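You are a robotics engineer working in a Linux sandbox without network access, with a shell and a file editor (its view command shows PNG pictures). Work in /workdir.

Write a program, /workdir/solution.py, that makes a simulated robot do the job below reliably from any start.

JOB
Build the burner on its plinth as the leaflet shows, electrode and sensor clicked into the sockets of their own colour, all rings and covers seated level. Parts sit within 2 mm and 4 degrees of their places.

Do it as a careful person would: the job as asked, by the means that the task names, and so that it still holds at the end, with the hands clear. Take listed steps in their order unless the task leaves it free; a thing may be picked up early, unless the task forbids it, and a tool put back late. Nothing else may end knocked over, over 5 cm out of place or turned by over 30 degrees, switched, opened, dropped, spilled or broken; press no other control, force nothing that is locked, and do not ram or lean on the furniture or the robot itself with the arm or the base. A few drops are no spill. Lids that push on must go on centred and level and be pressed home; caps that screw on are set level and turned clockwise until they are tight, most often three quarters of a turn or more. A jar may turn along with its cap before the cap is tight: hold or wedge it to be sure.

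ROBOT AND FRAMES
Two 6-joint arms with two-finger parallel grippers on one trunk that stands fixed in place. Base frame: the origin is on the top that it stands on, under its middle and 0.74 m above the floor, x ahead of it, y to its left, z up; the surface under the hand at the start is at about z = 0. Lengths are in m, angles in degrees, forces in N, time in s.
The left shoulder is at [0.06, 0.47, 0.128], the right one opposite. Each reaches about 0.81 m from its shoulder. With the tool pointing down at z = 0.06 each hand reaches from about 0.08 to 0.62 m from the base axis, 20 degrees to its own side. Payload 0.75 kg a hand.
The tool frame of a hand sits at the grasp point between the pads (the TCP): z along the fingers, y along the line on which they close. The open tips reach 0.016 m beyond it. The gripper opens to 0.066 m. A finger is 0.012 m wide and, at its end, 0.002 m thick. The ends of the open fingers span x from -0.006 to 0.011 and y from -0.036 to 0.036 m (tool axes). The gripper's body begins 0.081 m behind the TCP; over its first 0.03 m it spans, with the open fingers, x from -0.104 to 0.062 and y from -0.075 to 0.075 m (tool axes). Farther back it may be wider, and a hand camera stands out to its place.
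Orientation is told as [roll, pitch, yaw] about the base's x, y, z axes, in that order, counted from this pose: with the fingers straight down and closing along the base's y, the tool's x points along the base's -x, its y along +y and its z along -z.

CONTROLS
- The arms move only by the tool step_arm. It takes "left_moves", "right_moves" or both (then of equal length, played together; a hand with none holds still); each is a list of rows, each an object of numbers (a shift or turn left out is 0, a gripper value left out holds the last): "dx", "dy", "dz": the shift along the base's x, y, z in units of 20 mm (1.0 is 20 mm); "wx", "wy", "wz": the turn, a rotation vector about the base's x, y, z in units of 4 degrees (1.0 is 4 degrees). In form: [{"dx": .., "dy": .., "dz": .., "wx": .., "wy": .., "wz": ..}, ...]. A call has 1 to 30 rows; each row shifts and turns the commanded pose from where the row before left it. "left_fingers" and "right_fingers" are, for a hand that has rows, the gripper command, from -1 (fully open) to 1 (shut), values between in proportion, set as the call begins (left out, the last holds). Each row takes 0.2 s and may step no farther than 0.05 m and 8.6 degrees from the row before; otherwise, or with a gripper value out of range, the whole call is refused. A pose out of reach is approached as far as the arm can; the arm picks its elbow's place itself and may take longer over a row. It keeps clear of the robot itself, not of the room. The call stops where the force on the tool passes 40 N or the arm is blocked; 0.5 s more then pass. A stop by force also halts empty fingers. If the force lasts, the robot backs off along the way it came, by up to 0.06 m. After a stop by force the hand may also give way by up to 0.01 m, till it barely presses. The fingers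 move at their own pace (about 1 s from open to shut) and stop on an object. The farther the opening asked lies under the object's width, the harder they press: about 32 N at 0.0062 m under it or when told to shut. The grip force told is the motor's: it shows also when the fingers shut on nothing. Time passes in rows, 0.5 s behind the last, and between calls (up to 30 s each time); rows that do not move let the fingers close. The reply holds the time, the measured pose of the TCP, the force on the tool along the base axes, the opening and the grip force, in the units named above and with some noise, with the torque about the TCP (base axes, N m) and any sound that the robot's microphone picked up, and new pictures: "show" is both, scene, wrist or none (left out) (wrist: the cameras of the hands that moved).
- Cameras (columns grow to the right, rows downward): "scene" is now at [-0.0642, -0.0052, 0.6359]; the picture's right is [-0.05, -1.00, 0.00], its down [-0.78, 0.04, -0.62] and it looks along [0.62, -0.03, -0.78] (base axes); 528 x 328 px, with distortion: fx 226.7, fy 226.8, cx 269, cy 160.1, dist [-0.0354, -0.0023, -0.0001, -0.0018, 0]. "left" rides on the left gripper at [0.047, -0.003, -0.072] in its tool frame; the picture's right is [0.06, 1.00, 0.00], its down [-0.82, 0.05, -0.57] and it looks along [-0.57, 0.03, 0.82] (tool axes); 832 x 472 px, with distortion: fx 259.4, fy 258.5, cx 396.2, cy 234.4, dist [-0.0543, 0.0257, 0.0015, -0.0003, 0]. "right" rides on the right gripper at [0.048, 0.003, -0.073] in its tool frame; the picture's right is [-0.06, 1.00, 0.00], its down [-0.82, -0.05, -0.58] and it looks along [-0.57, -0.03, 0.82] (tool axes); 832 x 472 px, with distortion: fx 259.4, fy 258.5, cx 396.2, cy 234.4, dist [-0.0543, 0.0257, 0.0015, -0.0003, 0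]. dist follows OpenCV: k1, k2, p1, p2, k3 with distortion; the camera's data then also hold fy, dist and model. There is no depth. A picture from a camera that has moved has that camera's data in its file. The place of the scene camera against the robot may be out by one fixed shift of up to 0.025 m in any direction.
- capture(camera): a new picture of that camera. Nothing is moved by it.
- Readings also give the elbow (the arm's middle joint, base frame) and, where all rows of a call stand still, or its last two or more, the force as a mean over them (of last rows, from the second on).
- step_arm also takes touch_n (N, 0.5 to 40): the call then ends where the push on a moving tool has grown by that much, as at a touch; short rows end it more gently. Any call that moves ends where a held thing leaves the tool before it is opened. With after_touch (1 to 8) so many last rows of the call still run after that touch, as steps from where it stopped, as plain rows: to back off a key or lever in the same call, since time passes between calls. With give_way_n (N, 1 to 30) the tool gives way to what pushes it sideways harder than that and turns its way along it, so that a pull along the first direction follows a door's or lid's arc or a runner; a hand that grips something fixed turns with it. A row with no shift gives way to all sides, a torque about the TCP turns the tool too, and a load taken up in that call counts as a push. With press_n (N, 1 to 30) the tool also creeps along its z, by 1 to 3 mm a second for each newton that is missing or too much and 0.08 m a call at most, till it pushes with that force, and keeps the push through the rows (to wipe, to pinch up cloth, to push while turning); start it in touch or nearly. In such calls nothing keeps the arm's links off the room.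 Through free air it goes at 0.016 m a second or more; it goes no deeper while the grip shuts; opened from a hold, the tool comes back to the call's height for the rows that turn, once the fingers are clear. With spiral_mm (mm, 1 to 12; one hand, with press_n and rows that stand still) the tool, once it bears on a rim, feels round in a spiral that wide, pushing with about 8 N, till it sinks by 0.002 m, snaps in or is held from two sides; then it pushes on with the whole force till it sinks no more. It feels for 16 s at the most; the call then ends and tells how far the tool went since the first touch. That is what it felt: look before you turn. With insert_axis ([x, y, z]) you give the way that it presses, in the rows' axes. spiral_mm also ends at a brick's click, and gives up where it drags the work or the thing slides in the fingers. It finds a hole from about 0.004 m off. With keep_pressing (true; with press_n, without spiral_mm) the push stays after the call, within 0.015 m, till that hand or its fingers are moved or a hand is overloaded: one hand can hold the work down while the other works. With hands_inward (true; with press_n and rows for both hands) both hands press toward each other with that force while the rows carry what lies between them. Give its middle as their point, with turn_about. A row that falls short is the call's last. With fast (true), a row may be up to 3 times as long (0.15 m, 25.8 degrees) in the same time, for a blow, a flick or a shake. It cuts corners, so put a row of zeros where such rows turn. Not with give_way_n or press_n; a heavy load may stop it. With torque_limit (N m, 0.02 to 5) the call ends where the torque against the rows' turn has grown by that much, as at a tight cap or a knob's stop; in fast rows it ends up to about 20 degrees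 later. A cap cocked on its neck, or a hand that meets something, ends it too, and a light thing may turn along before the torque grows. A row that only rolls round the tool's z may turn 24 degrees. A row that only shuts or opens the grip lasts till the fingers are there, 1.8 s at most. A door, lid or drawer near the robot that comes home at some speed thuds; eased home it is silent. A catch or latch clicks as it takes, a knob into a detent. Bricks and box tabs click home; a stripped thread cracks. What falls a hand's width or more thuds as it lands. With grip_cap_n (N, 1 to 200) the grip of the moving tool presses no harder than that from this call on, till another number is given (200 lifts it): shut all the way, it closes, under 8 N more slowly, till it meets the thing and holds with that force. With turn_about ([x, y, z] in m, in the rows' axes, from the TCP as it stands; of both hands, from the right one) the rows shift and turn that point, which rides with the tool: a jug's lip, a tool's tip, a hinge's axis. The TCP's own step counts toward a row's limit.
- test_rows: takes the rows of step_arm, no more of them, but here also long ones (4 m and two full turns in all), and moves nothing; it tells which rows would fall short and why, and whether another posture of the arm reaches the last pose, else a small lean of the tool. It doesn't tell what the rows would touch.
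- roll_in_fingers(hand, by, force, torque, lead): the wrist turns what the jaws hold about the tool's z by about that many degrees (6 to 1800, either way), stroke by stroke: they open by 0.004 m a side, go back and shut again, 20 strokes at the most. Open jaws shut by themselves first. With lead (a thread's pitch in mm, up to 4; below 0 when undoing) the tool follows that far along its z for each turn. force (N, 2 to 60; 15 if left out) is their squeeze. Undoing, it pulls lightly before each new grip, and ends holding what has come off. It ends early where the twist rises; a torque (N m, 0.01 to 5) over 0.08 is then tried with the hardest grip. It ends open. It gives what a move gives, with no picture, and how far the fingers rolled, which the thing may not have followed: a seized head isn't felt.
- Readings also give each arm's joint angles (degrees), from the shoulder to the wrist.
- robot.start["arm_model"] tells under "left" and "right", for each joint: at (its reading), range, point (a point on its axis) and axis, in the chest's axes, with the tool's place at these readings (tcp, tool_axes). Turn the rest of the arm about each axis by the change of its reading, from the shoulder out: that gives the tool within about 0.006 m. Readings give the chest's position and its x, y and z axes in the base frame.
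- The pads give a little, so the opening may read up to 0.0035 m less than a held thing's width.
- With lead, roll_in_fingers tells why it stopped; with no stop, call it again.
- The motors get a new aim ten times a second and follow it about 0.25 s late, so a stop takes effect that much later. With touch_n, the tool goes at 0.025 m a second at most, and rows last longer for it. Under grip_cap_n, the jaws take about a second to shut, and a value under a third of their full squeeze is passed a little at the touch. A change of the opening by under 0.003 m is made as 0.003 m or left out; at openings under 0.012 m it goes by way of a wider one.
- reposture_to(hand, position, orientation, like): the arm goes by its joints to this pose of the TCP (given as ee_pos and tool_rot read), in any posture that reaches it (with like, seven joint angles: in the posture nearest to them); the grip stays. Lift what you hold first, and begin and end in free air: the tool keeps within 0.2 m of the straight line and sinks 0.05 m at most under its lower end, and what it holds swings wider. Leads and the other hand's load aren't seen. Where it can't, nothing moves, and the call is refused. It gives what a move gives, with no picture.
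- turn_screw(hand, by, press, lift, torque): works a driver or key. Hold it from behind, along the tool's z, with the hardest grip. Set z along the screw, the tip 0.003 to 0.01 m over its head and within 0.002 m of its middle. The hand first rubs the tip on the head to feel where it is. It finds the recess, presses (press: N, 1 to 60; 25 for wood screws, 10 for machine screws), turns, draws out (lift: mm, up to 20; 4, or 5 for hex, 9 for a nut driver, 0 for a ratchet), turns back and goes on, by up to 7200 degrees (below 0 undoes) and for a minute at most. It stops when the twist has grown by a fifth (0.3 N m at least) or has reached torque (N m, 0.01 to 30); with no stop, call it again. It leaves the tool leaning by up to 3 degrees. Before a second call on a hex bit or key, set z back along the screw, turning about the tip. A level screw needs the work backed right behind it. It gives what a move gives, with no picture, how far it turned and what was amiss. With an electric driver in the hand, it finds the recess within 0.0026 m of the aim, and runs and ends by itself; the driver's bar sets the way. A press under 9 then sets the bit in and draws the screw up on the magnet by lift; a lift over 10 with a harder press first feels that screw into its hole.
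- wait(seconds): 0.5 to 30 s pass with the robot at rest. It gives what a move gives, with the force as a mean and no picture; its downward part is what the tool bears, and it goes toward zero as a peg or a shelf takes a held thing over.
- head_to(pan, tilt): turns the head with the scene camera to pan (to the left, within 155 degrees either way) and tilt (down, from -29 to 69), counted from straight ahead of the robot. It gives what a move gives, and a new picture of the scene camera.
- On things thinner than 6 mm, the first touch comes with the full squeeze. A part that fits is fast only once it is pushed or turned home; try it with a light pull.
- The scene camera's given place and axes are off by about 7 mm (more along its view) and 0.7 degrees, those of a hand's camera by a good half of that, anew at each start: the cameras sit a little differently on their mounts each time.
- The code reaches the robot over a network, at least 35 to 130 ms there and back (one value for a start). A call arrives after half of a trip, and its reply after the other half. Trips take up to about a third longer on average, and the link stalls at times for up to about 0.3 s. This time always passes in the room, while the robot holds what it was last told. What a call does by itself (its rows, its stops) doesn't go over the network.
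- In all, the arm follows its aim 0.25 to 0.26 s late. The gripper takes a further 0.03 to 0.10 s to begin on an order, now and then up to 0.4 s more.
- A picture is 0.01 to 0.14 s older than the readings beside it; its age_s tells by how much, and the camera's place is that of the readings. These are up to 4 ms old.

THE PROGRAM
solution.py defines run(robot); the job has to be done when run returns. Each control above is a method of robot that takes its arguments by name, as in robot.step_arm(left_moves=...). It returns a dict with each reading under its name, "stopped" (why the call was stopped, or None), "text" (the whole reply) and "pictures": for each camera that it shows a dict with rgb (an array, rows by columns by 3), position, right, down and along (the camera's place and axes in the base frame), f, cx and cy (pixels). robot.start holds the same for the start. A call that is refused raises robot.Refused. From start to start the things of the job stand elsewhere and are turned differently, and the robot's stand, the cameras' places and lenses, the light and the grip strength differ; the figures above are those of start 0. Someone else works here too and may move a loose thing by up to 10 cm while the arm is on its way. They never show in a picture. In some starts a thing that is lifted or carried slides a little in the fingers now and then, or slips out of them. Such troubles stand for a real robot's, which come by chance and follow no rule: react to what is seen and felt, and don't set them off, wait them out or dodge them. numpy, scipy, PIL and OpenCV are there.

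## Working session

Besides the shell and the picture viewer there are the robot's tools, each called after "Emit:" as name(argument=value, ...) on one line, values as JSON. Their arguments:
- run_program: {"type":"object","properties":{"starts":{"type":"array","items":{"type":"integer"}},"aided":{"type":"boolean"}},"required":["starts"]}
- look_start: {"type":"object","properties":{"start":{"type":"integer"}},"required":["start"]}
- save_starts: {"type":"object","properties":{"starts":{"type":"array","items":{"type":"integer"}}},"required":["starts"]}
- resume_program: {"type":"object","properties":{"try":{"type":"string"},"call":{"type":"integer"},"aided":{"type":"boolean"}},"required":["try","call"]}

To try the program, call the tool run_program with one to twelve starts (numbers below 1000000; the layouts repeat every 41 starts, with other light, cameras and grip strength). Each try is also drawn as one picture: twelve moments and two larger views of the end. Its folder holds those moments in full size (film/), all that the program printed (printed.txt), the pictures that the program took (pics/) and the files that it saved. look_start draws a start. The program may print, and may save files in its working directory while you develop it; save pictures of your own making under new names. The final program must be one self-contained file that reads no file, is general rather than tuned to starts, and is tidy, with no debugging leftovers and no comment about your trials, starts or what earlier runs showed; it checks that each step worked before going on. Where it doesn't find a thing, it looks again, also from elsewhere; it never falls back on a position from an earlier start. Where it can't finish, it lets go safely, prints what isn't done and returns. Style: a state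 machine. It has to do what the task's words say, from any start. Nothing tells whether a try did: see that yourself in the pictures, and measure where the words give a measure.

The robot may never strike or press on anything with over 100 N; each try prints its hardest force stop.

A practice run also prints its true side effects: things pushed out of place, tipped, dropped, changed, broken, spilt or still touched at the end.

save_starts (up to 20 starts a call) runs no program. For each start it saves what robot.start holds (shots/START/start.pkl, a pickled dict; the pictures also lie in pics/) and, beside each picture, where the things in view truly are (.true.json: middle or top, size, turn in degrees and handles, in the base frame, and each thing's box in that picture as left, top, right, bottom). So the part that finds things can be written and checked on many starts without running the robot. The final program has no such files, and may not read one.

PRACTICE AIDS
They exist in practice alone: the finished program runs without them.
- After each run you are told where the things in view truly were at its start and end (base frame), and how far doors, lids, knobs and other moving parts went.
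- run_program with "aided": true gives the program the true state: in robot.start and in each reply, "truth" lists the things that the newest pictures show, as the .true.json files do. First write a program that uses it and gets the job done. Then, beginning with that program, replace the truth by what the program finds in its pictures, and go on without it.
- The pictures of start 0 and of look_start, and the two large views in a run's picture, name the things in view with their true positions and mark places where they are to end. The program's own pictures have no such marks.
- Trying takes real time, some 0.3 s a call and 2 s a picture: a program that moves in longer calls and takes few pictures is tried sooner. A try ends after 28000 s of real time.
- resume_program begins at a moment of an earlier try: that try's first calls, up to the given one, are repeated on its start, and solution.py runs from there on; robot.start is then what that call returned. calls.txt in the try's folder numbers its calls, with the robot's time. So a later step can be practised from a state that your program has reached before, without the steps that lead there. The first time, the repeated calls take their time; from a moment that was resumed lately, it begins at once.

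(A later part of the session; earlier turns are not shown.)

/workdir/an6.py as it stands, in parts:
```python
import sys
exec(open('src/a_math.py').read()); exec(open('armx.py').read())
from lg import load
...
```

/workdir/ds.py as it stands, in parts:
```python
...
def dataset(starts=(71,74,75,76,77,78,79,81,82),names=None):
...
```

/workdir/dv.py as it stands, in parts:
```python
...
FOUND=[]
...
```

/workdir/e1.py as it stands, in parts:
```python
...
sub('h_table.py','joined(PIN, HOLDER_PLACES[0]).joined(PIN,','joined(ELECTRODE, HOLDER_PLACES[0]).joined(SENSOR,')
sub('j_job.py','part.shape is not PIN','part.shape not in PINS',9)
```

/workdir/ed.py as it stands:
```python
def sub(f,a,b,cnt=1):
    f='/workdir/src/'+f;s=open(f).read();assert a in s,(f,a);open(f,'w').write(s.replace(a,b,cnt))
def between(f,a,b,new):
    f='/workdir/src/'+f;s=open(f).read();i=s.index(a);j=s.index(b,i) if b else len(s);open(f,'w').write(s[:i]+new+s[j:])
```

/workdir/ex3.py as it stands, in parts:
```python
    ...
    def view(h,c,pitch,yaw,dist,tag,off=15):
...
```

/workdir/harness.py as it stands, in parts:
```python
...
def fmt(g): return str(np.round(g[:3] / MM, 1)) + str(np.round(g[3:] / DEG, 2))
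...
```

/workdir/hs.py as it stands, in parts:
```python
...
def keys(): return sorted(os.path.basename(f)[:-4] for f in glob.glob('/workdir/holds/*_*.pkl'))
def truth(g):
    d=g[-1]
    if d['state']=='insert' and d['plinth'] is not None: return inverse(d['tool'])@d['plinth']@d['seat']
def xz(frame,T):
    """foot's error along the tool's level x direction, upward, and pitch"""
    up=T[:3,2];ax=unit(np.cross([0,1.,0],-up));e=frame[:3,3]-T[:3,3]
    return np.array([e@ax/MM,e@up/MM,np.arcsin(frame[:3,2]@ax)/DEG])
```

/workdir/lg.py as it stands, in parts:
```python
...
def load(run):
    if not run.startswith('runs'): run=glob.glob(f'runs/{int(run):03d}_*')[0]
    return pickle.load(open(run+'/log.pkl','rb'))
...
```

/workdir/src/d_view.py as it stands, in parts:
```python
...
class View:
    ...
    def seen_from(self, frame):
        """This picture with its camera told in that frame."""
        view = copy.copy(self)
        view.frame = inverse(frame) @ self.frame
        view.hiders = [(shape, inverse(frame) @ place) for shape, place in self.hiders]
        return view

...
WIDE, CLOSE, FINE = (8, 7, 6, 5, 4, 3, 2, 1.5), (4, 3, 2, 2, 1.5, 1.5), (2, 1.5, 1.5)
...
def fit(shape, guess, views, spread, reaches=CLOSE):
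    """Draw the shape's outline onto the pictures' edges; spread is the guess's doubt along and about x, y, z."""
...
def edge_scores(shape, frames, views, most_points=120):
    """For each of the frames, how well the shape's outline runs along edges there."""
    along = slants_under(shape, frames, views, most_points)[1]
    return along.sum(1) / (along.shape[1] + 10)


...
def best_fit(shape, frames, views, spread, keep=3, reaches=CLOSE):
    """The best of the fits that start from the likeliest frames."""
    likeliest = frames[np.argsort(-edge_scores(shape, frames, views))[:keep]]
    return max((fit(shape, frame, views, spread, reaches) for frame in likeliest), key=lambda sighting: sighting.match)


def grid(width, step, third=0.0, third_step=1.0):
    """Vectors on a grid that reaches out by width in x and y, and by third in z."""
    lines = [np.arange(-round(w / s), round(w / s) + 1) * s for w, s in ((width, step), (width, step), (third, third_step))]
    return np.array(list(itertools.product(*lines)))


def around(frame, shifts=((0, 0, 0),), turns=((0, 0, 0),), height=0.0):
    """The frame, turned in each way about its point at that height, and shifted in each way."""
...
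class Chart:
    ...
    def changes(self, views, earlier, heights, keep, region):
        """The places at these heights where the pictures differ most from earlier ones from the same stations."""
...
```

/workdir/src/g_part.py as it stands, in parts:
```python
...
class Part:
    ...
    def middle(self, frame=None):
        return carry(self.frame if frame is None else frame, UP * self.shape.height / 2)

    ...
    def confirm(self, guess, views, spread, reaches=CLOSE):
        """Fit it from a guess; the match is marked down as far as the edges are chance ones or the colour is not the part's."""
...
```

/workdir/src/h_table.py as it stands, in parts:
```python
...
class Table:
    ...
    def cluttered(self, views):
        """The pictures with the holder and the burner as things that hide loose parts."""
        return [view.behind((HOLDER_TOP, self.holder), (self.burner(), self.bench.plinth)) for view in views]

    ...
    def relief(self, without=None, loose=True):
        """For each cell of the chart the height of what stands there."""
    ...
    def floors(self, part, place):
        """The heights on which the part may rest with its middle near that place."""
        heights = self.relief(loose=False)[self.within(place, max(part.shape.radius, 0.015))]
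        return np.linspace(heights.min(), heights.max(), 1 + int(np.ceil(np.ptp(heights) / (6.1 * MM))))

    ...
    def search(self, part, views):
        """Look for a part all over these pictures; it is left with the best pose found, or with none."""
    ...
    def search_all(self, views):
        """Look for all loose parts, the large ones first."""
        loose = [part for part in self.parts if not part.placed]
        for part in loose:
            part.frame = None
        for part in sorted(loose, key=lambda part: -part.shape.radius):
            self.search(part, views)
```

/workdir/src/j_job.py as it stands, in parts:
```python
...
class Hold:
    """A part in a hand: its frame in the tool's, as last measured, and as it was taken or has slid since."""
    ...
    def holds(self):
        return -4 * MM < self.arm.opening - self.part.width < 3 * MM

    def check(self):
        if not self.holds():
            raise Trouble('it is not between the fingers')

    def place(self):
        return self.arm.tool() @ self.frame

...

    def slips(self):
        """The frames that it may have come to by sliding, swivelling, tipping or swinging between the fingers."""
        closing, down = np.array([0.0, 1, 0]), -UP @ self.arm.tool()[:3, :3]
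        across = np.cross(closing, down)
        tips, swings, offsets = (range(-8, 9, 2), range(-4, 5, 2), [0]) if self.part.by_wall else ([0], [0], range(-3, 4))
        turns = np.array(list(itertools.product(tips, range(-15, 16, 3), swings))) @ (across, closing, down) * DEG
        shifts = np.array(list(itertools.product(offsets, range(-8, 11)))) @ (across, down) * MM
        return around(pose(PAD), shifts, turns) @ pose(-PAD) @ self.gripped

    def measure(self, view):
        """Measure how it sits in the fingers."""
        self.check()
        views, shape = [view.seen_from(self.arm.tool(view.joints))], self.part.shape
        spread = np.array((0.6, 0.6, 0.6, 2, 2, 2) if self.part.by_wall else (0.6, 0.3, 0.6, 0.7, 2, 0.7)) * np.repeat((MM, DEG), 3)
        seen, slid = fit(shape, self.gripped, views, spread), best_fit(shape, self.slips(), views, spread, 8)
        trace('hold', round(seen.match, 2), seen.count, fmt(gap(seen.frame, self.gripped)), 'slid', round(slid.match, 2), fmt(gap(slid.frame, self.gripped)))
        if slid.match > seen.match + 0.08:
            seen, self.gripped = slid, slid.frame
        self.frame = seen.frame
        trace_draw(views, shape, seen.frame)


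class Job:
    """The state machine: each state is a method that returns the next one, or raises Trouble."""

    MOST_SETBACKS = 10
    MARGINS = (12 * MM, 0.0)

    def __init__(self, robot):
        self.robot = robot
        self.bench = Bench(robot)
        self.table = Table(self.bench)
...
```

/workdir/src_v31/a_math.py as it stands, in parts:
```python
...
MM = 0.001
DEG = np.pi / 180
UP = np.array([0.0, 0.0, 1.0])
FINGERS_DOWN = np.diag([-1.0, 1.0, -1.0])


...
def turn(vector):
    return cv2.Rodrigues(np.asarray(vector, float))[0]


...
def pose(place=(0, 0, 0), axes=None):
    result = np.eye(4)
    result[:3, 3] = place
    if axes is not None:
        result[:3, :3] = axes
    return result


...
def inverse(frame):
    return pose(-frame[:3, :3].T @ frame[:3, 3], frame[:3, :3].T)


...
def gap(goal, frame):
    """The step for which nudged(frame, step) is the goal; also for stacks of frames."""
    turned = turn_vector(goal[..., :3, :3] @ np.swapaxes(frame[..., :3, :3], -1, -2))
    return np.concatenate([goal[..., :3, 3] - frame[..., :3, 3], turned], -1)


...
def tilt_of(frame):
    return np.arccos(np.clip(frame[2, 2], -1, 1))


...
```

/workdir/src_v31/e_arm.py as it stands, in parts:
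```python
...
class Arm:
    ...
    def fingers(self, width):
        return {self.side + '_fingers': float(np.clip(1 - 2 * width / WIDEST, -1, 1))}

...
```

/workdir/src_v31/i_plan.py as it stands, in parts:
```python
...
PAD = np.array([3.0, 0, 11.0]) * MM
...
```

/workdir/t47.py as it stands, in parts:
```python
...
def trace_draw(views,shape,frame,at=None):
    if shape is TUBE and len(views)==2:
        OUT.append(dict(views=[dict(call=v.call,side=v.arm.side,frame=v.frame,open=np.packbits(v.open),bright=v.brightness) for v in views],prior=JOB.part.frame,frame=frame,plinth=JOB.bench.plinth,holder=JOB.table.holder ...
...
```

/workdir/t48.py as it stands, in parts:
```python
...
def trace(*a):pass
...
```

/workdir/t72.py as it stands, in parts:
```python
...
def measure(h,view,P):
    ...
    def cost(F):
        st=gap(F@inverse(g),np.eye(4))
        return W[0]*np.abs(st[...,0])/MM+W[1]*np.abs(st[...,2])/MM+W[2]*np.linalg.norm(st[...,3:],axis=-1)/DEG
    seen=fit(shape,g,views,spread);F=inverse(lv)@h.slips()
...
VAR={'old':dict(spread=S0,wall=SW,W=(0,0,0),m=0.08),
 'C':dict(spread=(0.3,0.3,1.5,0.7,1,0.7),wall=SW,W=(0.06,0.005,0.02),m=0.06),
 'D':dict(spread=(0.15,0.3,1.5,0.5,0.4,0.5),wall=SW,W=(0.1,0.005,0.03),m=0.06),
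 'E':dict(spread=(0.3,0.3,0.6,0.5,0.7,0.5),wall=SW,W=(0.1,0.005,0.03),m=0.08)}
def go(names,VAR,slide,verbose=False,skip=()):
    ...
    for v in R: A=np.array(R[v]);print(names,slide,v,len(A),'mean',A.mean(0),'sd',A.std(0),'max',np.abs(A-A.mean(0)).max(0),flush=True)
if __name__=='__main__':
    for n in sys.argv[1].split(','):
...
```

```bash
cd /workdir && sed -i "s|return W\[0\]\*np.abs(st\[...,0\])/MM+W\[1\]\*np.abs(st\[...,2\])/MM+W\[2\]\*np.linalg.norm(st\[...,3:\],axis=-1)/DEG|return np.minimum(P.get('cap',9),W[0]*np.abs(st[...,0])/MM+W[1]*np.abs(st[...,2])/MM+W[2]*np.linalg.norm(st[...,3:],axis=-1)/DEG)|" t72.py && cat > t73.py <<'E'
from t72 import *
V={'old':VAR['old'],'D':VAR['D'],'Dc':dict(VAR['D'],cap=0.22)}
for n in sys.argv[1].split(','):
    go([n],V,0,True);go([n],V,1)
E
(timeout 575 python3 t73.py cover > /tmp/a.txt &  timeout 575 python3 t73.py crown,tube > /tmp/b.txt; wait); cat /tmp/a.txt /tmp/b.txt
```

```text
27_184 black | old ..... 0.4 0.0 1 / 0.4 0.1 0 | D ..... 0.6 0.3 -0 / 0.6 0.4 -0 | Dc ..... 0.6 0.3 -0 / 0.6 0.4 -0
27_225 black | old .......... -1.3 0.5 2 / -1.3 0.6 1 | D .....I.... -1.6 0.2 3 / -1.7 0.2 3 | Dc .....I.... -1.6 0.2 3 / -1.7 0.2 3
27_55 black | old ..AAAI -0.6 1.1 -3 / -1.4 -0.9 5 | D L..... -0.4 0.4 2 / -0.4 0.3 2 | Dc L..... -0.4 0.4 2 / -0.4 0.3 2
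27_58 black | old ..... -0.1 0.1 0 / -0.2 -0.0 0 | D ..... -0.2 0.0 -0 / -0.2 0.0 -0 | Dc ..... -0.2 0.0 -0 / -0.2 0.0 -0
27_62 black | old ..A... 2.3 0.2 1 / 2.1 0.1 1 | D L..... 2.1 -0.0 0 / 2.1 -0.2 0 | Dc L..... 2.1 -0.0 0 / 2.1 -0.2 0
27_64 black | old ..... 1.6 0.2 3 / 1.2 -0.0 0 | D ..... 1.7 0.8 -0 / 1.7 0.7 -1 | Dc ..... 1.7 0.8 -0 / 1.7 0.7 -1
27_66 black | old .BA... 1.7 1.2 -2 / 2.0 0.7 -4 | D ..A... 1.6 1.1 -2 / 1.6 -0.2 -2 | Dc ..A... 1.6 1.1 -2 / 1.6 -0.2 -2
31_85 black | old ....I -0.1 0.0 0 / -1.7 -1.9 4 | D ..... 0.2 0.5 -1 / 0.2 0.6 -1 | Dc ..... 0.2 0.5 -1 / 0.2 0.6 -1
31_85 black | old ..A... 0.3 -0.1 -2 / 0.2 -0.1 -2 | D ...... -0.2 -0.7 -1 / -0.2 -0.6 -1 | Dc ...... -0.2 -0.7 -1 / -0.2 -0.6 -1
31_86 black | old ..... 1.1 0.1 0 / 0.9 -0.0 0 | D L..A. 1.7 0.8 -1 / 1.6 1.0 -1 | Dc L..A. 1.7 0.8 -1 / 1.6 1.0 -1
31_87 black | old ..... -2.2 -0.4 1 / -2.2 -0.4 1 | D ..... -1.7 0.3 -0 / -1.7 0.4 -0 | Dc ..... -1.7 0.3 -0 / -1.7 0.4 -0
31_88 black | old ..... 0.1 -0.1 0 / -0.1 -0.3 -0 | D .B... 0.2 0.1 -1 / 0.2 0.1 -1 | Dc .B... 0.2 0.1 -1 / 0.2 0.1 -1
31_89 black | old ...... 1.4 1.3 1 / 1.4 1.3 1 | D ...... 1.8 2.1 -1 / 1.9 2.1 -1 | Dc ...... 1.8 2.1 -1 / 1.9 2.1 -1
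31_90 black | old ...A.. 1.1 -0.2 3 / 0.9 -0.3 3 | D L..... 1.4 0.2 1 / 1.4 0.1 1 | Dc L..... 1.4 0.2 1 / 1.4 0.1 1
31_91 black | old .....I. -2.7 -0.1 1 / -2.7 0.1 1 | D .....I. -2.4 0.3 0 / -2.9 -0.5 3 | Dc .....I. -2.4 0.3 0 / -2.9 -0.5 3
31_92 black | old ..... 0.3 -0.2 2 / 0.2 -0.4 1 | D ..... 0.9 0.6 1 / 0.9 0.5 0 | Dc ..... 0.9 0.6 1 / 0.9 0.5 0
31_93 black | old ...A. 0.3 0.7 -2 / 0.1 0.7 -1 | D ..A.. -0.4 -0.2 0 / -0.4 -0.0 0 | Dc ..A.. -0.4 -0.2 0 / -0.4 -0.0 0
31_94 black | old ..... 1.7 0.1 -0 / 1.8 -0.4 -1 | D ..... 2.1 0.7 -1 / 2.1 0.7 -1 | Dc ..... 2.1 0.7 -1 / 2.1 0.7 -1
31_95 black | old ..... -1.0 -0.1 2 / -1.1 -0.3 2 | D ...A. -1.2 -0.1 3 / -1.2 -0.4 3 | Dc ...A. -1.2 -0.1 3 / -1.2 -0.4 3
31_96 black | old .BA.II 0.4 -0.6 -7 / -1.0 -2.5 3 | D ...... 0.6 -0.2 -7 / 0.7 0.8 -7 | Dc ...... 0.6 -0.2 -7 / 0.7 0.8 -7
['cover'] 0 old 20 mean [ 0.22  0.19  0.01 -0.03 -0.2   0.81] sd [1.27 0.51 2.27 1.39 0.83 2.05] max [2.95 1.07 6.74 2.72 2.29 4.87]
['cover'] 0 D 20 mean [ 0.34  0.36 -0.2   0.31  0.3  -0.09] sd [1.32 0.57 2.03 1.38 0.6  2.1 ] max [2.79 1.72 6.98 3.25 1.83 6.96]
['cover'] 0 Dc 20 mean [ 0.34  0.36 -0.2   0.31  0.3  -0.09] sd [1.32 0.57 2.03 1.38 0.6  2.1 ] max [2.79 1.72 6.98 3.25 1.83 6.96]
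['cover'] 1 old 20 mean [ 0.49  0.62 -0.83  0.29  0.24  0.08] sd [1.41 0.94 3.16 1.45 1.06 1.98] max [2.99 2.51 9.   2.84 2.68 4.64]
['cover'] 1 D 20 mean [ 0.43  0.46 -0.3   0.41  0.45 -0.36] sd [1.31 0.64 2.05 1.32 0.69 2.03] max [2.68 1.82 6.64 2.69 1.96 6.57]
['cover'] 1 Dc 20 mean [ 0.43  0.46 -0.3   0.41  0.45 -0.36] sd [1.31 0.64 2.05 1.32 0.69 2.03] max [2.68 1.82 6.64 2.69 1.96 6.57]
27_184 brass | old ..... 1.5 0.4 -1 / 1.7 0.4 -1 | D ..... 1.6 0.5 -0 / 1.6 0.4 -1 | Dc ..... 1.6 0.5 -0 / 1.6 0.4 -1
27_225 brass | old ...... 0.8 0.1 -1 / 0.8 0.1 -1 | D ...... 0.8 0.2 -0 / 0.8 0.1 -1 | Dc ...... 0.8 0.2 -0 / 0.8 0.1 -1
27_55 brass | old ..... 0.1 -0.0 -0 / 0.1 -0.1 -0 | D ..... 0.1 0.1 -0 / 0.1 -0.0 -0 | Dc ..... 0.1 0.1 -0 / 0.1 -0.0 -0
27_58 brass | old ..... -0.4 0.2 1 / -0.0 0.0 -0 | D ..... -0.2 0.5 0 / -0.2 -0.0 0 | Dc ..... -0.2 0.5 0 / -0.2 -0.0 0
27_62 brass | old ...... -1.7 0.1 1 / -1.7 -0.0 1 | D ...... -1.4 0.3 0 / -1.4 0.2 0 | Dc ...... -1.4 0.3 0 / -1.4 0.2 0
27_64 brass | old ..... 1.9 0.5 -1 / 1.8 0.4 -1 | D ..... 2.0 0.5 -2 / 1.9 0.3 -2 | Dc ..... 2.0 0.5 -2 / 1.9 0.3 -2
27_66 brass | old ..... 1.7 0.3 -0 / 1.9 0.3 -1 | D ..... 1.9 0.5 -0 / 1.9 0.4 -1 | Dc ..... 1.9 0.5 -0 / 1.9 0.4 -1
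31_85 brass | old ...... 1.0 0.2 -0 / 1.1 0.1 -0 | D ...... 1.3 0.5 -0 / 1.3 0.5 -1 | Dc ...... 1.3 0.5 -0 / 1.3 0.5 -1
31_86 brass | old ..... 1.2 -0.1 -1 / 1.1 -0.3 -1 | D ..... 1.4 0.2 -1 / 1.4 0.1 -1 | Dc ..... 1.4 0.2 -1 / 1.4 0.1 -1
31_87 brass | old ..... 0.3 -0.1 -1 / 0.3 -0.1 -1 | D ..... 0.4 0.1 -1 / 0.4 0.1 -1 | Dc ..... 0.4 0.1 -1 / 0.4 0.1 -1
31_88 brass | old ..... 1.2 -0.0 -1 / 1.2 -0.1 -1 | D ..... 1.4 0.3 -1 / 1.4 0.2 -1 | Dc ..... 1.4 0.3 -1 / 1.4 0.2 -1
31_89 brass | old .....I 3.3 1.3 -1 / -0.1 1.9 5 | D .....I 3.8 1.9 -1 / 4.1 5.3 -1 | Dc .....I 3.8 1.9 -1 / -0.2 1.8 5
31_90 brass | old ..... -0.1 -0.1 -1 / -0.1 -0.2 -1 | D ..... -0.0 0.1 -1 / 0.0 -0.0 -1 | Dc ..... -0.0 0.1 -1 / 0.0 -0.0 -1
31_91 brass | old ..A... 2.1 0.5 -1 / 1.7 0.8 1 | D ..A... 2.2 0.7 -1 / 2.3 1.2 -1 | Dc ..A... 2.2 0.7 -1 / 2.3 1.2 -1
31_92 brass | old ..... -1.0 -0.1 0 / -1.0 -0.2 -0 | D ..... -1.0 -0.1 0 / -1.0 -0.3 0 | Dc ..... -1.0 -0.1 0 / -1.0 -0.3 0
31_93 brass | old ..... 1.7 0.1 -1 / 1.7 -0.0 -1 | D ..... 2.0 0.4 -1 / 2.0 0.3 -1 | Dc ..... 2.0 0.4 -1 / 2.0 0.3 -1
31_94 brass | old ..... -0.6 -0.1 0 / -0.5 -0.1 -0 | D ..... -0.2 0.2 -0 / -0.2 0.3 -1 | Dc ..... -0.2 0.2 -0 / -0.2 0.3 -1
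31_95 brass | old ..... 1.0 0.4 -1 / 1.0 0.2 -2 | D ..... 0.6 -0.1 -1 / 0.6 -0.4 -1 | Dc ..... 0.6 -0.1 -1 / 0.6 -0.4 -1
31_96 brass | old ..... 1.1 -0.2 -2 / 1.0 -0.2 -1 | D ..... 1.3 0.0 -2 / 1.3 0.1 -1 | Dc ..... 1.3 0.0 -2 / 1.3 0.1 -1
['crown'] 0 old 19 mean [ 0.8   0.18 -0.52  0.63  0.15 -0.19] sd [1.17 0.34 0.65 0.99 0.49 1.43] max [2.51 1.07 1.61 2.29 1.73 5.53]
['crown'] 0 D 19 mean [ 0.94  0.37 -0.65  0.97  0.46 -0.64] sd [1.21 0.43 0.58 1.26 1.19 0.48] max [2.86 1.58 1.08 3.11 4.85 1.09]
['crown'] 0 Dc 19 mean [ 0.94  0.37 -0.65  0.74  0.28 -0.33] sd [1.21 0.43 0.58 1.04 0.48 1.42] max [2.86 1.58 1.08 2.19 1.52 5.68]
['crown'] 1 old 19 mean [ 0.8   0.22 -0.53  0.65  0.18 -0.21] sd [1.15 0.36 0.61 0.95 0.5  1.33] max [2.59 1.22 1.43 2.22 1.83 5.1 ]
['crown'] 1 D 19 mean [ 0.86  0.28 -0.58  0.86  0.25 -0.59] sd [1.19 0.37 0.65 1.19 0.58 0.58] max [2.36 1.01 1.61 2.33 1.95 1.49]
['crown'] 1 Dc 19 mean [ 0.86  0.28 -0.58  0.7   0.23 -0.26] sd [1.19 0.37 0.65 1.08 0.55 1.4 ] max [2.36 1.01 1.62 2.17 1.75 5.43]
27_184 mixin | old .B... -1.1 -0.7 -0 / -1.1 -0.6 -0 | D ..... -0.3 -0.5 1 / -0.3 -0.5 1 | Dc ..... -0.3 -0.5 1 / -0.3 -0.5 1
27_184 mixin | old ..... 0.4 -0.2 -0 / 0.8 -0.1 -0 | D ...A. 0.3 -0.2 -0 / 0.3 -0.2 0 | Dc ...A. 0.3 -0.2 -0 / 0.3 -0.2 0
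27_225 mixin | old .B... -1.9 -0.5 0 / -1.8 -0.6 -0 | D ..A.. -1.7 -0.6 -1 / -1.7 -0.7 -1 | Dc ..A.. -1.7 -0.6 -1 / -1.7 -0.7 -1
27_225 mixin | old ...... 0.5 2.2 -0 / 0.6 2.2 -0 | D ...... 0.6 2.3 -0 / 0.6 2.3 -0 | Dc ...... 0.6 2.3 -0 / 0.6 2.3 -0
27_55 mixin | old ..... 0.6 -0.4 -1 / 0.3 -0.3 -0 | D ..... 0.7 0.0 -1 / 0.8 0.1 -1 | Dc ..... 0.7 0.0 -1 / 0.8 0.1 -1
27_58 mixin | old ..... 0.3 0.3 -0 / -0.0 0.3 0 | D ..... 0.1 0.2 -0 / 0.1 0.3 -0 | Dc ..... 0.1 0.2 -0 / 0.1 0.3 -0
27_62 mixin | old ..... 0.5 -0.1 -1 / 0.4 -0.0 -1 | D ..... 0.5 0.1 -1 / 0.5 0.1 -1 | Dc ..... 0.5 0.1 -1 / 0.5 0.1 -1
27_64 mixin | old ..... 0.6 -0.4 -1 / 0.4 -0.3 0 | D ..... 0.7 -0.1 -1 / 0.8 -0.1 -0 | Dc ..... 0.7 -0.1 -1 / 0.8 -0.1 -0
27_66 mixin | old ..... -0.2 -0.5 0 / -0.3 -0.5 0 | D ..... 0.1 -0.1 0 / 0.1 -0.0 0 | Dc ..... 0.1 -0.1 0 / 0.1 -0.0 0
31_85 mixin | old ..... -0.4 -0.5 -0 / -0.8 -0.6 0 | D ..... -1.1 -0.9 0 / -1.1 -0.8 0 | Dc ..... -1.1 -0.9 0 / -1.1 -0.8 0
31_86 mixin | old ....I 0.4 2.2 0 / -1.0 1.4 1 | D ..... 1.1 2.6 -0 / 1.1 2.6 -0 | Dc ..... 1.1 2.6 -0 / 1.1 2.6 -0
31_87 mixin | old ..... 0.5 -0.1 -0 / 0.6 0.0 -0 | D ..... 0.7 0.1 -0 / 0.7 0.1 -0 | Dc ..... 0.7 0.1 -0 / 0.7 0.1 -0
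31_88 mixin | old ..... 0.0 -0.5 -0 / -0.6 -0.6 0 | D L.... 0.0 -0.5 -0 / -0.0 -0.4 -0 | Dc L.... 0.0 -0.5 -0 / -0.0 -0.4 -0
31_89 mixin | old ..... 0.4 0.7 -0 / 0.3 0.7 0 | D ..... 0.4 0.8 0 / 0.4 0.9 0 | Dc ..... 0.4 0.8 0 / 0.4 0.9 0
31_90 mixin | old ..... 0.7 0.0 -0 / 1.0 0.1 -1 | D L.... 0.0 -0.5 0 / 0.0 -0.5 0 | Dc L.... 0.0 -0.5 0 / 0.0 -0.5 0
31_91 mixin | old ....I 0.7 2.2 0 / -1.4 1.3 2 | D ..... 0.7 2.1 0 / 0.7 2.2 0 | Dc ..... 0.7 2.1 0 / 0.7 2.2 0
31_92 mixin | old ....I 0.6 1.5 -1 / 0.1 1.3 -0 | D ....I 0.8 1.8 -0 / -0.1 1.0 -0 | Dc ....I 0.8 1.8 -0 / -0.1 1.0 -0
31_93 mixin | old .........I.. 0.6 -0.4 -1 / -0.5 -0.8 1 | D ............ 1.1 -0.1 -1 / 1.1 -0.1 -1 | Dc ............ 1.1 -0.1 -1 / 1.1 -0.1 -1
31_94 mixin | old .B... 0.5 -0.1 -0 / 0.5 -0.1 -0 | D .B... 0.3 -0.3 -0 / 0.2 -0.2 -0 | Dc .B... 0.3 -0.3 -0 / 0.2 -0.2 -0
31_95 mixin | old ..... 0.0 -0.2 -1 / 0.0 -0.1 -1 | D ..... 0.1 -0.1 -1 / 0.1 -0.0 -1 | Dc ..... 0.1 -0.1 -1 / 0.1 -0.0 -1
31_96 mixin | old ..... 0.5 -0.4 -1 / 0.2 -0.4 -0 | D ..... 0.4 -0.3 -1 / 0.5 -0.1 -0 | Dc ..... 0.4 -0.3 -1 / 0.5 -0.1 -0
['tube'] 0 old 21 mean [ 0.2   0.19 -0.39 -0.12  0.11  0.05] sd [0.62 0.93 0.35 0.75 0.79 0.7 ] max [2.07 1.97 0.62 1.71 2.12 2.43]
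['tube'] 0 D 21 mean [ 0.27  0.27 -0.3   0.23  0.28 -0.21] sd [0.65 0.99 0.43 0.65 0.95 0.43] max [1.96 2.32 1.02 1.93 2.34 0.94]
['tube'] 0 Dc 21 mean [ 0.27  0.27 -0.3   0.23  0.28 -0.21] sd [0.65 0.99 0.43 0.65 0.95 0.43] max [1.96 2.32 1.02 1.93 2.34 0.94]
['tube'] 1 old 21 mean [ 0.22  0.22 -0.46 -0.11  0.15  0.01] sd [0.55 0.9  0.54 0.66 0.81 0.92] max [1.8  1.92 1.83 1.38 1.99 2.4 ]
['tube'] 1 D 21 mean [ 0.23  0.25 -0.27  0.23  0.28 -0.2 ] sd [0.62 0.92 0.44 0.62 0.93 0.43] max [1.94 1.97 0.93 1.93 1.97 0.91]
['tube'] 1 Dc 21 mean [ 0.23  0.25 -0.27  0.23  0.28 -0.2 ] sd [0.62 0.92 0.44 0.62 0.93 0.43] max [1.94 1.97 0.93 1.93 1.97 0.91]
```

```bash
cd /workdir && cat > /tmp/e.py <<'E'
from ed import *
between('j_job.py','    def slips(self):','class Job:','''    def slips(self):
        """The motions that it may have made between the fingers, with x level, y across the pads and z down."""
        tips, swings, offsets = (range(-8, 9, 2), range(-4, 5, 2), [0]) if self.part.by_wall else ([0], [0], range(-3, 4))
        turns = np.array(list(itertools.product(tips, range(-15, 16, 3), swings))) * DEG
        shifts = np.array(list(itertools.product(offsets, [0], range(-8, 11)))) * MM
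        return around(np.eye(4), shifts, turns)

    def oddness(self, slips):
        """By how much each slip has to fit better to be believed; held across its middle, a part mostly just slides."""
        size = np.abs(gap(slips, np.eye(4))) @ (np.array([0.1, 0, 0.005, 0.03, 0.03, 0.03]) / UNITS)
        return 0.08 + 0 * size if self.part.by_wall else 0.06 + np.minimum(size, 0.22)

    def measure(self, view):
        """Measure how it sits in the fingers."""
        self.check()
        tool, shape = self.arm.tool(view.joints), self.part.shape
        level = pose(PAD, turn([0, np.arctan2(-tool[2, 0], -tool[2, 2]), 0]))
        views, gripped, slips = [view.seen_from(tool @ level)], inverse(level) @ self.gripped, self.slips()
        spread = UNITS * ((0.6, 0.6, 0.6, 2, 2, 2) if self.part.by_wall else (0.15, 0.3, 1.5, 0.5, 0.4, 0.5))
        likeliest = slips[np.argsort(self.oddness(slips) - edge_scores(shape, slips @ gripped, views))[:8]]
        seen, *slid = (fit(shape, slip @ gripped, views, spread) for slip in (np.eye(4), *likeliest))
        gains = [other.match - seen.match - self.oddness(other.frame @ inverse(gripped)) for other in slid]
        trace('hold', round(seen.match, 2), seen.count, fmt(gap(seen.frame @ inverse(gripped), np.eye(4))), 'slid', round(slid[np.argmax(gains)].match, 2), fmt(gap(slid[np.argmax(gains)].frame @ inverse(gripped), np.eye(4))), 'ADOPTED' * int(max(gains) > 0))
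        if max(gains) > 0:
            seen = slid[np.argmax(gains)]
            self.gripped = level @ seen.frame
        self.frame = level @ seen.frame
        trace_draw(views, shape, seen.frame)


''')
sub('a_math.py',"UP = np.array([0.0, 0.0, 1.0])\n","UP = np.array([0.0, 0.0, 1.0])\nUNITS = np.repeat((MM, DEG), 3)\n")
E
cat ed.py; PYTHONPATH=. python3 /tmp/e.py; sed -n 28,62p src/j_job.py
cat > t74.py <<'E'
from hs import *
for n in sys.argv[1].split(','):
    R=[]
    for k in keys():
        for part,g in holds(k,[n]):
            T=truth(g)
            if T is None or (k,part.name[:5])==('31_86','spark'): continue
            h=Hold.__new__(Hold);h.part=part;h.frame=h.gripped=g[0]['gripped'];E=[];O=[]
            for d in g:
                h.arm=d['arm'];h.measure(d['view']);E.append(xz(h.frame,T));O.append(np.abs(gap(h.frame,d['after']))/UNITS)
            i=max(j for j,d in enumerate(g) if d['state']=='align');R.append(np.r_[E[i],E[-1],np.max(O,0)[:3].max()])
    A=np.array(R);print(n,len(A),'mean',A.mean(0),'sd',A.std(0),'max',np.abs(A-A.mean(0)).max(0),flush=True)
E
(timeout 575 python3 t74.py spark,flame,crown > /tmp/a.txt &  timeout 575 python3 t74.py "brass ring" > /tmp/b.txt; wait); cat /tmp/a.txt /tmp/b.txt
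```

```text
def sub(f,a,b,cnt=1):
    f='/workdir/src/'+f;s=open(f).read();assert a in s,(f,a);open(f,'w').write(s.replace(a,b,cnt))
def between(f,a,b,new):
    f='/workdir/src/'+f;s=open(f).read();i=s.index(a);j=s.index(b,i) if b else len(s);open(f,'w').write(s[:i]+new+s[j:])
    def tool_for(self, frame):
        return frame @ inverse(self.frame)

    def slips(self):
        """The motions that it may have made between the fingers, with x level, y across the pads and z down."""
        tips, swings, offsets = (range(-8, 9, 2), range(-4, 5, 2), [0]) if self.part.by_wall else ([0], [0], range(-3, 4))
        turns = np.array(list(itertools.product(tips, range(-15, 16, 3), swings))) * DEG
        shifts = np.array(list(itertools.product(offsets, [0], range(-8, 11)))) * MM
        return around(np.eye(4), shifts, turns)

    def oddness(self, slips):
        """By how much each slip has to fit better to be believed; held across its middle, a part mostly just slides."""
        size = np.abs(gap(slips, np.eye(4))) @ (np.array([0.1, 0, 0.005, 0.03, 0.03, 0.03]) / UNITS)
        return 0.08 + 0 * size if self.part.by_wall else 0.06 + np.minimum(size, 0.22)

    def measure(self, view):
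        """Measure how it sits in the fingers."""
        self.check()
        tool, shape = self.arm.tool(view.joints), self.part.shape
        level = pose(PAD, turn([0, np.arctan2(-tool[2, 0], -tool[2, 2]), 0]))
        views, gripped, slips = [view.seen_from(tool @ level)], inverse(level) @ self.gripped, self.slips()
        spread = UNITS * ((0.6, 0.6, 0.6, 2, 2, 2) if self.part.by_wall else (0.15, 0.3, 1.5, 0.5, 0.4, 0.5))
        likeliest = slips[np.argsort(self.oddness(slips) - edge_scores(shape, slips @ gripped, views))[:8]]
        seen, *slid = (fit(shape, slip @ gripped, views, spread) for slip in (np.eye(4), *likeliest))
        gains = [other.match - seen.match - self.oddness(other.frame @ inverse(gripped)) for other in slid]
        trace('hold', round(seen.match, 2), seen.count, fmt(gap(seen.frame @ inverse(gripped), np.eye(4))), 'slid', round(slid[np.argmax(gains)].match, 2), fmt(gap(slid[np.argmax(gains)].frame @ inverse(gripped), np.eye(4))), 'ADOPTED' * int(max(gains) > 0))
        if max(gains) > 0:
            seen = slid[np.argmax(gains)]
            self.gripped = level @ seen.frame
        self.frame = level @ seen.frame
        trace_draw(views, shape, seen.frame)


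class Job:
    """The state machine: each state is a method that returns the next one, or raises Trouble."""
spark 11 mean [-0.62  0.57  0.67 -0.61  0.39  0.63  2.24] sd [0.7  0.63 0.5  0.72 0.63 0.51 1.45] max [1.52 1.09 1.09 1.54 1.18 1.   2.75]
flame 12 mean [-1.37  0.3   1.54 -1.26  0.26  1.32  1.62] sd [0.53 1.16 0.61 0.62 0.95 0.97 1.2 ] max [1.28 2.07 1.74 1.38 2.12 2.45 2.63]
crown 19 mean [ 0.94  0.37 -0.65  0.74  0.28 -0.33  0.45] sd [1.21 0.43 0.58 1.04 0.48 1.42 0.41] max [2.86 1.58 1.08 2.19 1.53 5.67 1.53]
brass ring 19 mean [-0.16  0.9   0.38 -0.09  1.   -0.26  0.19] sd [0.7  0.68 0.73 0.56 0.68 0.71 0.28] max [2.13 1.71 2.23 1.52 1.46 1.32 0.98]
```

```bash
cd /workdir && cat ex18.py; ls -t t6*.py | head; grep -l drops_true t*.py; python3 - <<'E'
from dv import *
D=pickle.load(open('drops_true.pkl','rb'))
for k,v in D.items():
    f=v if isinstance(v,np.ndarray) else v[0]
    print(k,np.round(f[:3,3]*1000),round(tilt_of(f)/DEG), v[1:] if not isinstance(v,np.ndarray) else '')
E
```

```text
# practice: each pin and the tube is let fall once; then pictures are taken of where it lies
def run(robot):
    job = Job(robot); bench, table = job.bench, job.table
    rng = np.random.default_rng(int(abs(robot.start['left_ee_pos'][0] + robot.start['right_ee_pos'][1]) * 1e4) + 7)
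    job.calibrate(); job.survey()
    def look_all():
        first = len(LOG)
        for arm in sorted(bench.arms, key=lambda arm: arm is not job.arm): bench.park(arm)
        trace('== survey')
        for arm in bench.arms: bench.survey(arm)
        trace('find plinth')
        return {t['name']: t for _, _, o in LOG[first:] for t in (o.get('truth') or [])}
    for part in table.parts[:3]:
        try:
            job.part = part; job.plinth = bench.plinth
            job.arm = plan_grasps(table, part)[0][0]
            job.inspect(); job.grasp()
            arm = job.arm; start = arm.tool(); up = table.travel_height() - part.frame[2, 3]
            if rng.random() < 0.4:
                arm.glide(shifted(start, UP * up * rng.uniform(0.5, 1)), 6 * MM)
            else:
                arm.glide(shifted(start, UP * up), 6 * MM)
                arm.swing(shifted(arm.tool(), (bench.plinth[:3, 3] - start[:3, 3]) * (1, 1, 0) * rng.uniform(0.1, 1.0)))
            trace('DROP', part.name, job.hold.place()[:3, 3])
            arm.grip(WIDEST); job.hold = None
            T = look_all()
            trace('TRUTH', part.name, T.get(part.name))
            place = np.array(T[part.name]['centre']) + rng.normal(0, 0.004, 3)
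            arm = job.arm = bench.arms[int(place[1] < 0.02)]
            bench.make_way(arm)
            trace('CLOSE', part.name)
            for station in ((0, 8, 18), (0, 8, -18), (0, -12, 10), (0, 25, 0), (70, 0, 0), (-70, 0, 0)):
                goal = bench.station(arm, place, 0.085, *station)
                if arm.allows(goal):
                    arm.swing(goal); arm.look()
            trace('DONE', part.name)
        except (Trouble, KeyError) as e:
            trace('TROUBLE', e)
            if job.arm.opening < 0.05: job.arm.grip(WIDEST)
    job.finish()
t67.py
t66.py
t65.py
t64.py
t63.py
t62.py
t61.py
t60.py
t6.py
t65.py
t66.py
(71, 'spark electrode') [ 340. -130.   -1.] 0 
(71, 'flame sensor') [ 371. -403.   12.] 1 
(71, 'mixing tube') [261. -15.  37.] 44 
(74, 'spark electrode') [ 362. -148.   -0.] 0 
(74, 'flame sensor') [ 342. -134.    4.] 89 
(74, 'mixing tube') [226.  85.  33.] 180 
(75, 'spark electrode') [324. -82.  31.] 1 
(75, 'flame sensor') [ 325. -152.   -1.] 0 
(75, 'mixing tube') [166.  80.  14.] 91 
(76, 'spark electrode') [ 436. -385.   11.] 0 
(76, 'flame sensor') [ 376. -384.   11.] 1 
(76, 'mixing tube') [  17. -265.   14.] 90 
(77, 'spark electrode') [ 426. -367.   32.] 116 
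(77, 'flame sensor') [313. -75.  44.] 0 
(77, 'mixing tube') [168. 113.  14.] 90 
(78, 'spark electrode') [ 390. -160.   12.] 51 
(78, 'flame sensor') [ 383. -244.   16.] 91 
(78, 'mixing tube') [120. 168.  14.] 91 
(79, 'spark electrode') [ 428. -363.   17.] 91 
(79, 'flame sensor') [ 326. -126.    1.] 61 
(79, 'mixing tube') [195.  86.   9.] 60 
(81, 'spark electrode') [ 349. -145.   -1.] 1 
(81, 'flame sensor') [ 374. -386.   28.] 91 
(81, 'mixing tube') [230. 135.  26.] 90 
(82, 'spark electrode') [ 425. -320.   17.] 91 
(82, 'flame sensor') [ 374. -384.   29.] 112 
(82, 'mixing tube') [166. -45.  14.] 91 
```

```bash
cd /workdir && pkill -f dumph; cat > t75.py <<'E'
from ds import *
TRUE=pickle.load(open('drops_true.pkl','rb'))
def resting(part,tilt,step):
    frames=[]
    for way in np.linspace(0,2*np.pi,1+int(360*np.sin(tilt*DEG)/step),endpoint=False):
        axes=turn(np.array([np.cos(way),np.sin(way),0])*tilt*DEG)
        frames.append(pose((*-axes[:2,2]*part.shape.height/2,-(part.shape.points@axes[2]).min()),axes))
    return frames
def rummage(part,place,floors,views,width=15*MM,step=10,N=10,npts=60):
    shifts=np.vstack([grid(width,1.5*MM)+(place[0],place[1],f) for f in floors]);G=[]
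    for tilt in range(0,121,step):
        for frame in resting(part,tilt,step):
            F=around(frame,shifts);s=edge_scores(part.shape,F,views,npts);G.append((s.max(),F[s.argmax()]))
    G.sort(key=lambda g:-g[0]);out=[]
    for _,f in G[:N]:
        F=around(f,grid(2*MM,MM,3*MM,1.5*MM),grid(5*DEG,2.5*DEG)@f[:3,:3].T,part.shape.height/2)
        s=best_fit(part.shape,F,views,[2*MM]*3+[4*DEG]*3,1,CLOSE[1:])
        out.append(part.confirm(s.frame,views,[MM]*3+[DEG]*3,FINE))
    return out
if __name__=='__main__':
  for d in dataset(eval(sys.argv[1]),['spark','flame']):
    t,part=d['table'],d['part'];T=TRUE[(d['st'],d['name'])];T=T if isinstance(T,np.ndarray) else T[0]
    rng=np.random.default_rng(d['st']);place=part.middle(T)+rng.uniform(-10,10,3)*MM
    line=f"{d['st']} {d['name'][:5]} tilt {tilt_of(T)/DEG:.0f} n {len(d['C'])} true {part.confirm(T,t.cluttered(d['C']),[MM]*3+[DEG]*3,FINE).match:.2f}"
    for sel in ([0,1],[0,1,-2,-1]):
        V=t.cluttered([d['C'][i] for i in sel]);t0=time.time();fl=t.floors(part,place)
        O=rummage(part,place,fl,V);i=int(np.argmax([s.match for s in O]));s=O[i]
        line+=f" | fl{len(fl)} #{i} m {s.match:.2f} d {np.linalg.norm(part.middle(s.frame)-part.middle(T))/MM:.1f} a {np.arccos(np.clip(s.frame[:3,2]@T[:3,2],-1,1))/DEG:.0f} {time.time()-t0:.0f}s"
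    print(line,flush=True)
E
(timeout 575 python3 t75.py "(71,74,75,76,77)" > /tmp/a.txt 2>&1 &  timeout 575 python3 t75.py "(78,79,81,82)" > /tmp/b.txt 2>&1; wait); cat /tmp/a.txt /tmp/b.txt
```

```text
71 spark tilt 0 n 6 true 0.59 | fl7 #1 m 0.62 d 0.1 a 0 35s | fl7 #3 m 0.58 d 0.1 a 0 62s
71 flame tilt 1 n 6 true 0.53 | fl3 #2 m 0.55 d 0.3 a 0 14s | fl3 #3 m 0.53 d 0.3 a 0 28s
74 spark tilt 0 n 6 true 0.52 | fl7 #4 m 0.53 d 0.2 a 1 26s | fl7 #2 m 0.53 d 0.1 a 0 57s
74 flame tilt 89 n 6 true 0.17 | fl7 #3 m 0.16 d 3.2 a 2 27s | fl7 #7 m 0.16 d 0.2 a 1 59s
75 spark tilt 1 n 6 true 0.41 | fl4 #4 m 0.53 d 0.1 a 0 16s | fl4 #1 m 0.49 d 0.0 a 0 33s
75 flame tilt 0 n 6 true 0.42 | fl3 #3 m 0.49 d 0.3 a 1 13s | fl3 #2 m 0.37 d 0.2 a 0 28s
76 spark tilt 0 n 6 true 0.50 | fl3 #2 m 0.54 d 0.3 a 1 13s | fl3 #3 m 0.52 d 0.4 a 1 26s
76 flame tilt 1 n 6 true 0.52 | fl3 #0 m 0.51 d 0.6 a 1 12s | fl3 #0 m 0.52 d 0.3 a 1 26s
77 spark tilt 116 n 6 true 0.39 | fl3 #5 m 0.35 d 0.7 a 1 13s | fl3 #0 m 0.36 d 0.2 a 1 25s
78 spark tilt 51 n 6 true 0.49 | fl3 #0 m 0.50 d 0.2 a 1 14s | fl3 #6 m 0.51 d 0.1 a 0 30s
78 flame tilt 91 n 6 true 0.17 | fl1 #5 m 0.28 d 0.6 a 3 6s | fl1 #3 m 0.22 d 0.4 a 1 13s
79 spark tilt 91 n 6 true 0.36 | fl1 #1 m 0.32 d 3.2 a 11 5s | fl1 #3 m 0.33 d 1.9 a 9 13s
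79 flame tilt 61 n 6 true 0.33 | fl3 #4 m 0.36 d 0.4 a 2 13s | fl3 #4 m 0.33 d 0.2 a 0 26s
81 spark tilt 1 n 6 true 0.35 | fl3 #1 m 0.41 d 1.0 a 0 13s | fl3 #4 m 0.39 d 0.3 a 0 25s
81 flame tilt 91 n 6 true 0.39 | fl3 #3 m 0.39 d 1.7 a 4 13s | fl3 #2 m 0.40 d 0.1 a 1 27s
82 spark tilt 91 n 6 true 0.25 | fl1 #0 m 0.22 d 7.1 a 153 6s | fl1 #4 m 0.22 d 0.1 a 2 13s
82 flame tilt 112 n 6 true 0.33 | fl3 #1 m 0.37 d 0.1 a 2 12s | fl3 #1 m 0.40 d 0.2 a 1 29s
```

```bash
cd /workdir && cat > t76.py <<'E'
from ds import *
last=None
for d in dataset(eval(sys.argv[1])):
    t,part=d['table'],d['part']
    if t is not last: t.search_all(d['first']);last=t;F={p.name:p.frame for p in t.parts}
    for p in t.parts: p.frame=F[p.name]
    was=part.middle();region=(t.chart.places[...,0]<0.53)
    P=t.chart.changes(d['N'],d['O'],t.relief(loose=False)+7*MM,6,region)
    line=f"{d['st']} {d['name'][:5]} at {np.round(d['p']*1000)} was {np.linalg.norm((was-d['p'])[:2])/MM:.0f} | "+' '.join(f"{np.linalg.norm((q-d['p'])[:2])/MM:.0f}/{np.linalg.norm((q-was)[:2])/MM:.0f}" for q in P)
    part.carried=True;t0=time.time();FOUND.clear();t.search(part,d['N'])
    if part.frame is not None: line+=f" | search {np.linalg.norm((part.middle()-d['p'])[:2])/MM:.0f} m {max(s.match for _,s in FOUND):.2f} {time.time()-t0:.0f}s"
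    part.carried=False
    print(line,flush=True)
E
(timeout 575 python3 t76.py "(71,74,75,76,77)" > /tmp/a.txt 2>&1 &  timeout 575 python3 t76.py "(78,79,81,82)" > /tmp/b.txt 2>&1; wait); cat /tmp/a.txt /tmp/b.txt
```

```text
71 spark at [ 336. -131.   23.] was 290 | 11/280 287/2 433/707 271/49 319/591 362/80 | search 4 m 0.36 6s
71 flame at [ 365. -404.   36.] was 6 | 709/708 20/13 334/336 436/439 349/353 450/453 | search 5 m 0.56 0s
71 mixin at [270. -14.  50.] was 119 | 5/123 109/10 338/404 218/140 401/436 102/102 | search 48 m 0.29 45s
74 spark at [ 362. -145.   23.] was 255 | 6/249 253/3 445/692 442/194 466/233 571/325 | search 125 m 0.37 23s
74 flame at [ 320. -129.    5.] was 266 | 265/3 5/261 433/689 394/129 407/150 456/190 | search 83 m 0.34 24s
74 mixin at [224.  88.  17.] was 79 | 6/86 67/15 261/282 703/756 525/552 680/732 | search 4 m 0.37 3s
75 spark at [324. -82.  54.] was 325 | 324/1 9/316 389/692 260/558 225/190 420/111 | search 116 m 0.39 20s
75 flame at [ 324. -151.   23.] was 241 | 3/240 242/2 459/691 284/68 328/557 195/221 | search 483 m 0.19 36s
75 mixin at [183.  80.  14.] was 33 | 1/32 33/1 298/314 226/252 556/579 587/605 | search 1 m 0.46 7s
76 spark at [ 435. -385.   36.] was 1 | 687/687 119/120 202/202 687/686 208/209 172/172 | search 383 m 0.37 13s
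76 flame at [ 375. -385.   36.] was 0 | 687/686 88/88 558/557 681/681 217/217 190/190 | search 0 m 0.47 0s
76 mixin at [  33. -273.   14.] was 337 | 344/14 670/341 379/548 572/267 650/317 700/399 | search 357 m 0.35 29s
77 spark at [ 421. -346.   22.] was 26 | 3/26 67/53 652/677 535/560 65/39 273/247 | search 402 m 0.28 37s
77 flame at [308. -75.  68.] was 301 | 303/2 11/307 19/284 334/34 386/675 274/560 | search 14 m 0.58 25s
77 mixin at [152.  99.  14.] was 40 | 7/40 41/1 300/261 553/571 248/213 582/597 | search 6 m 0.38 4s
78 spark at [ 388. -177.   27.] was 215 | 4/214 214/2 477/689 124/175 468/674 357/148 | search 179 m 0.22 43s
78 flame at [ 377. -221.   17.] was 165 | 6/160 166/3 526/691 200/69 516/680 263/98 | search 493 m 0.30 23s
78 mixin at [130. 157.  14.] was 102 | 6/96 104/3 290/228 648/585 342/267 732/678 | search 2 m 0.32 28s
79 spark at [ 423. -343.   17.] was 42 | 2/44 43/1 648/689 276/235 81/61 191/156 | search 398 m 0.37 13s
79 flame at [ 330. -147.   13.] was 241 | 4/244 242/2 446/680 386/146 276/63 335/94 | search 503 m 0.16 26s
79 mixin at [193.  99.  17.] was 51 | 3/49 48/12 277/277 556/605 541/589 204/224 | search 169 m 0.34 44s
81 spark at [ 346. -146.   23.] was 256 | 6/253 256/2 450/690 288/51 307/60 244/268 | search 199 m 0.36 13s
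81 flame at [ 393. -385.   28.] was 15 | 7/22 687/687 1019/1019 1043/1043 768/767 846/846 | search 267 m 0.16 24s
81 mixin at [214. 127.  26.] was 33 | 5/30 40/7 236/206 284/259 546/525 361/336 | search 130 m 0.28 37s
82 spark at [ 414. -306.   17.] was 76 | 5/80 74/2 610/684 109/66 574/645 606/681 | search 355 m 0.29 38s
82 flame at [ 371. -412.   21.] was 34 | 7/26 715/682 684/651 70/102 598/565 120/152 | search 492 m 0.18 24s
82 mixin at [184. -54.  14.] was 146 | 2/144 146/10 404/310 379/351 309/248 419/351 | search 114 m 0.29 28s
```

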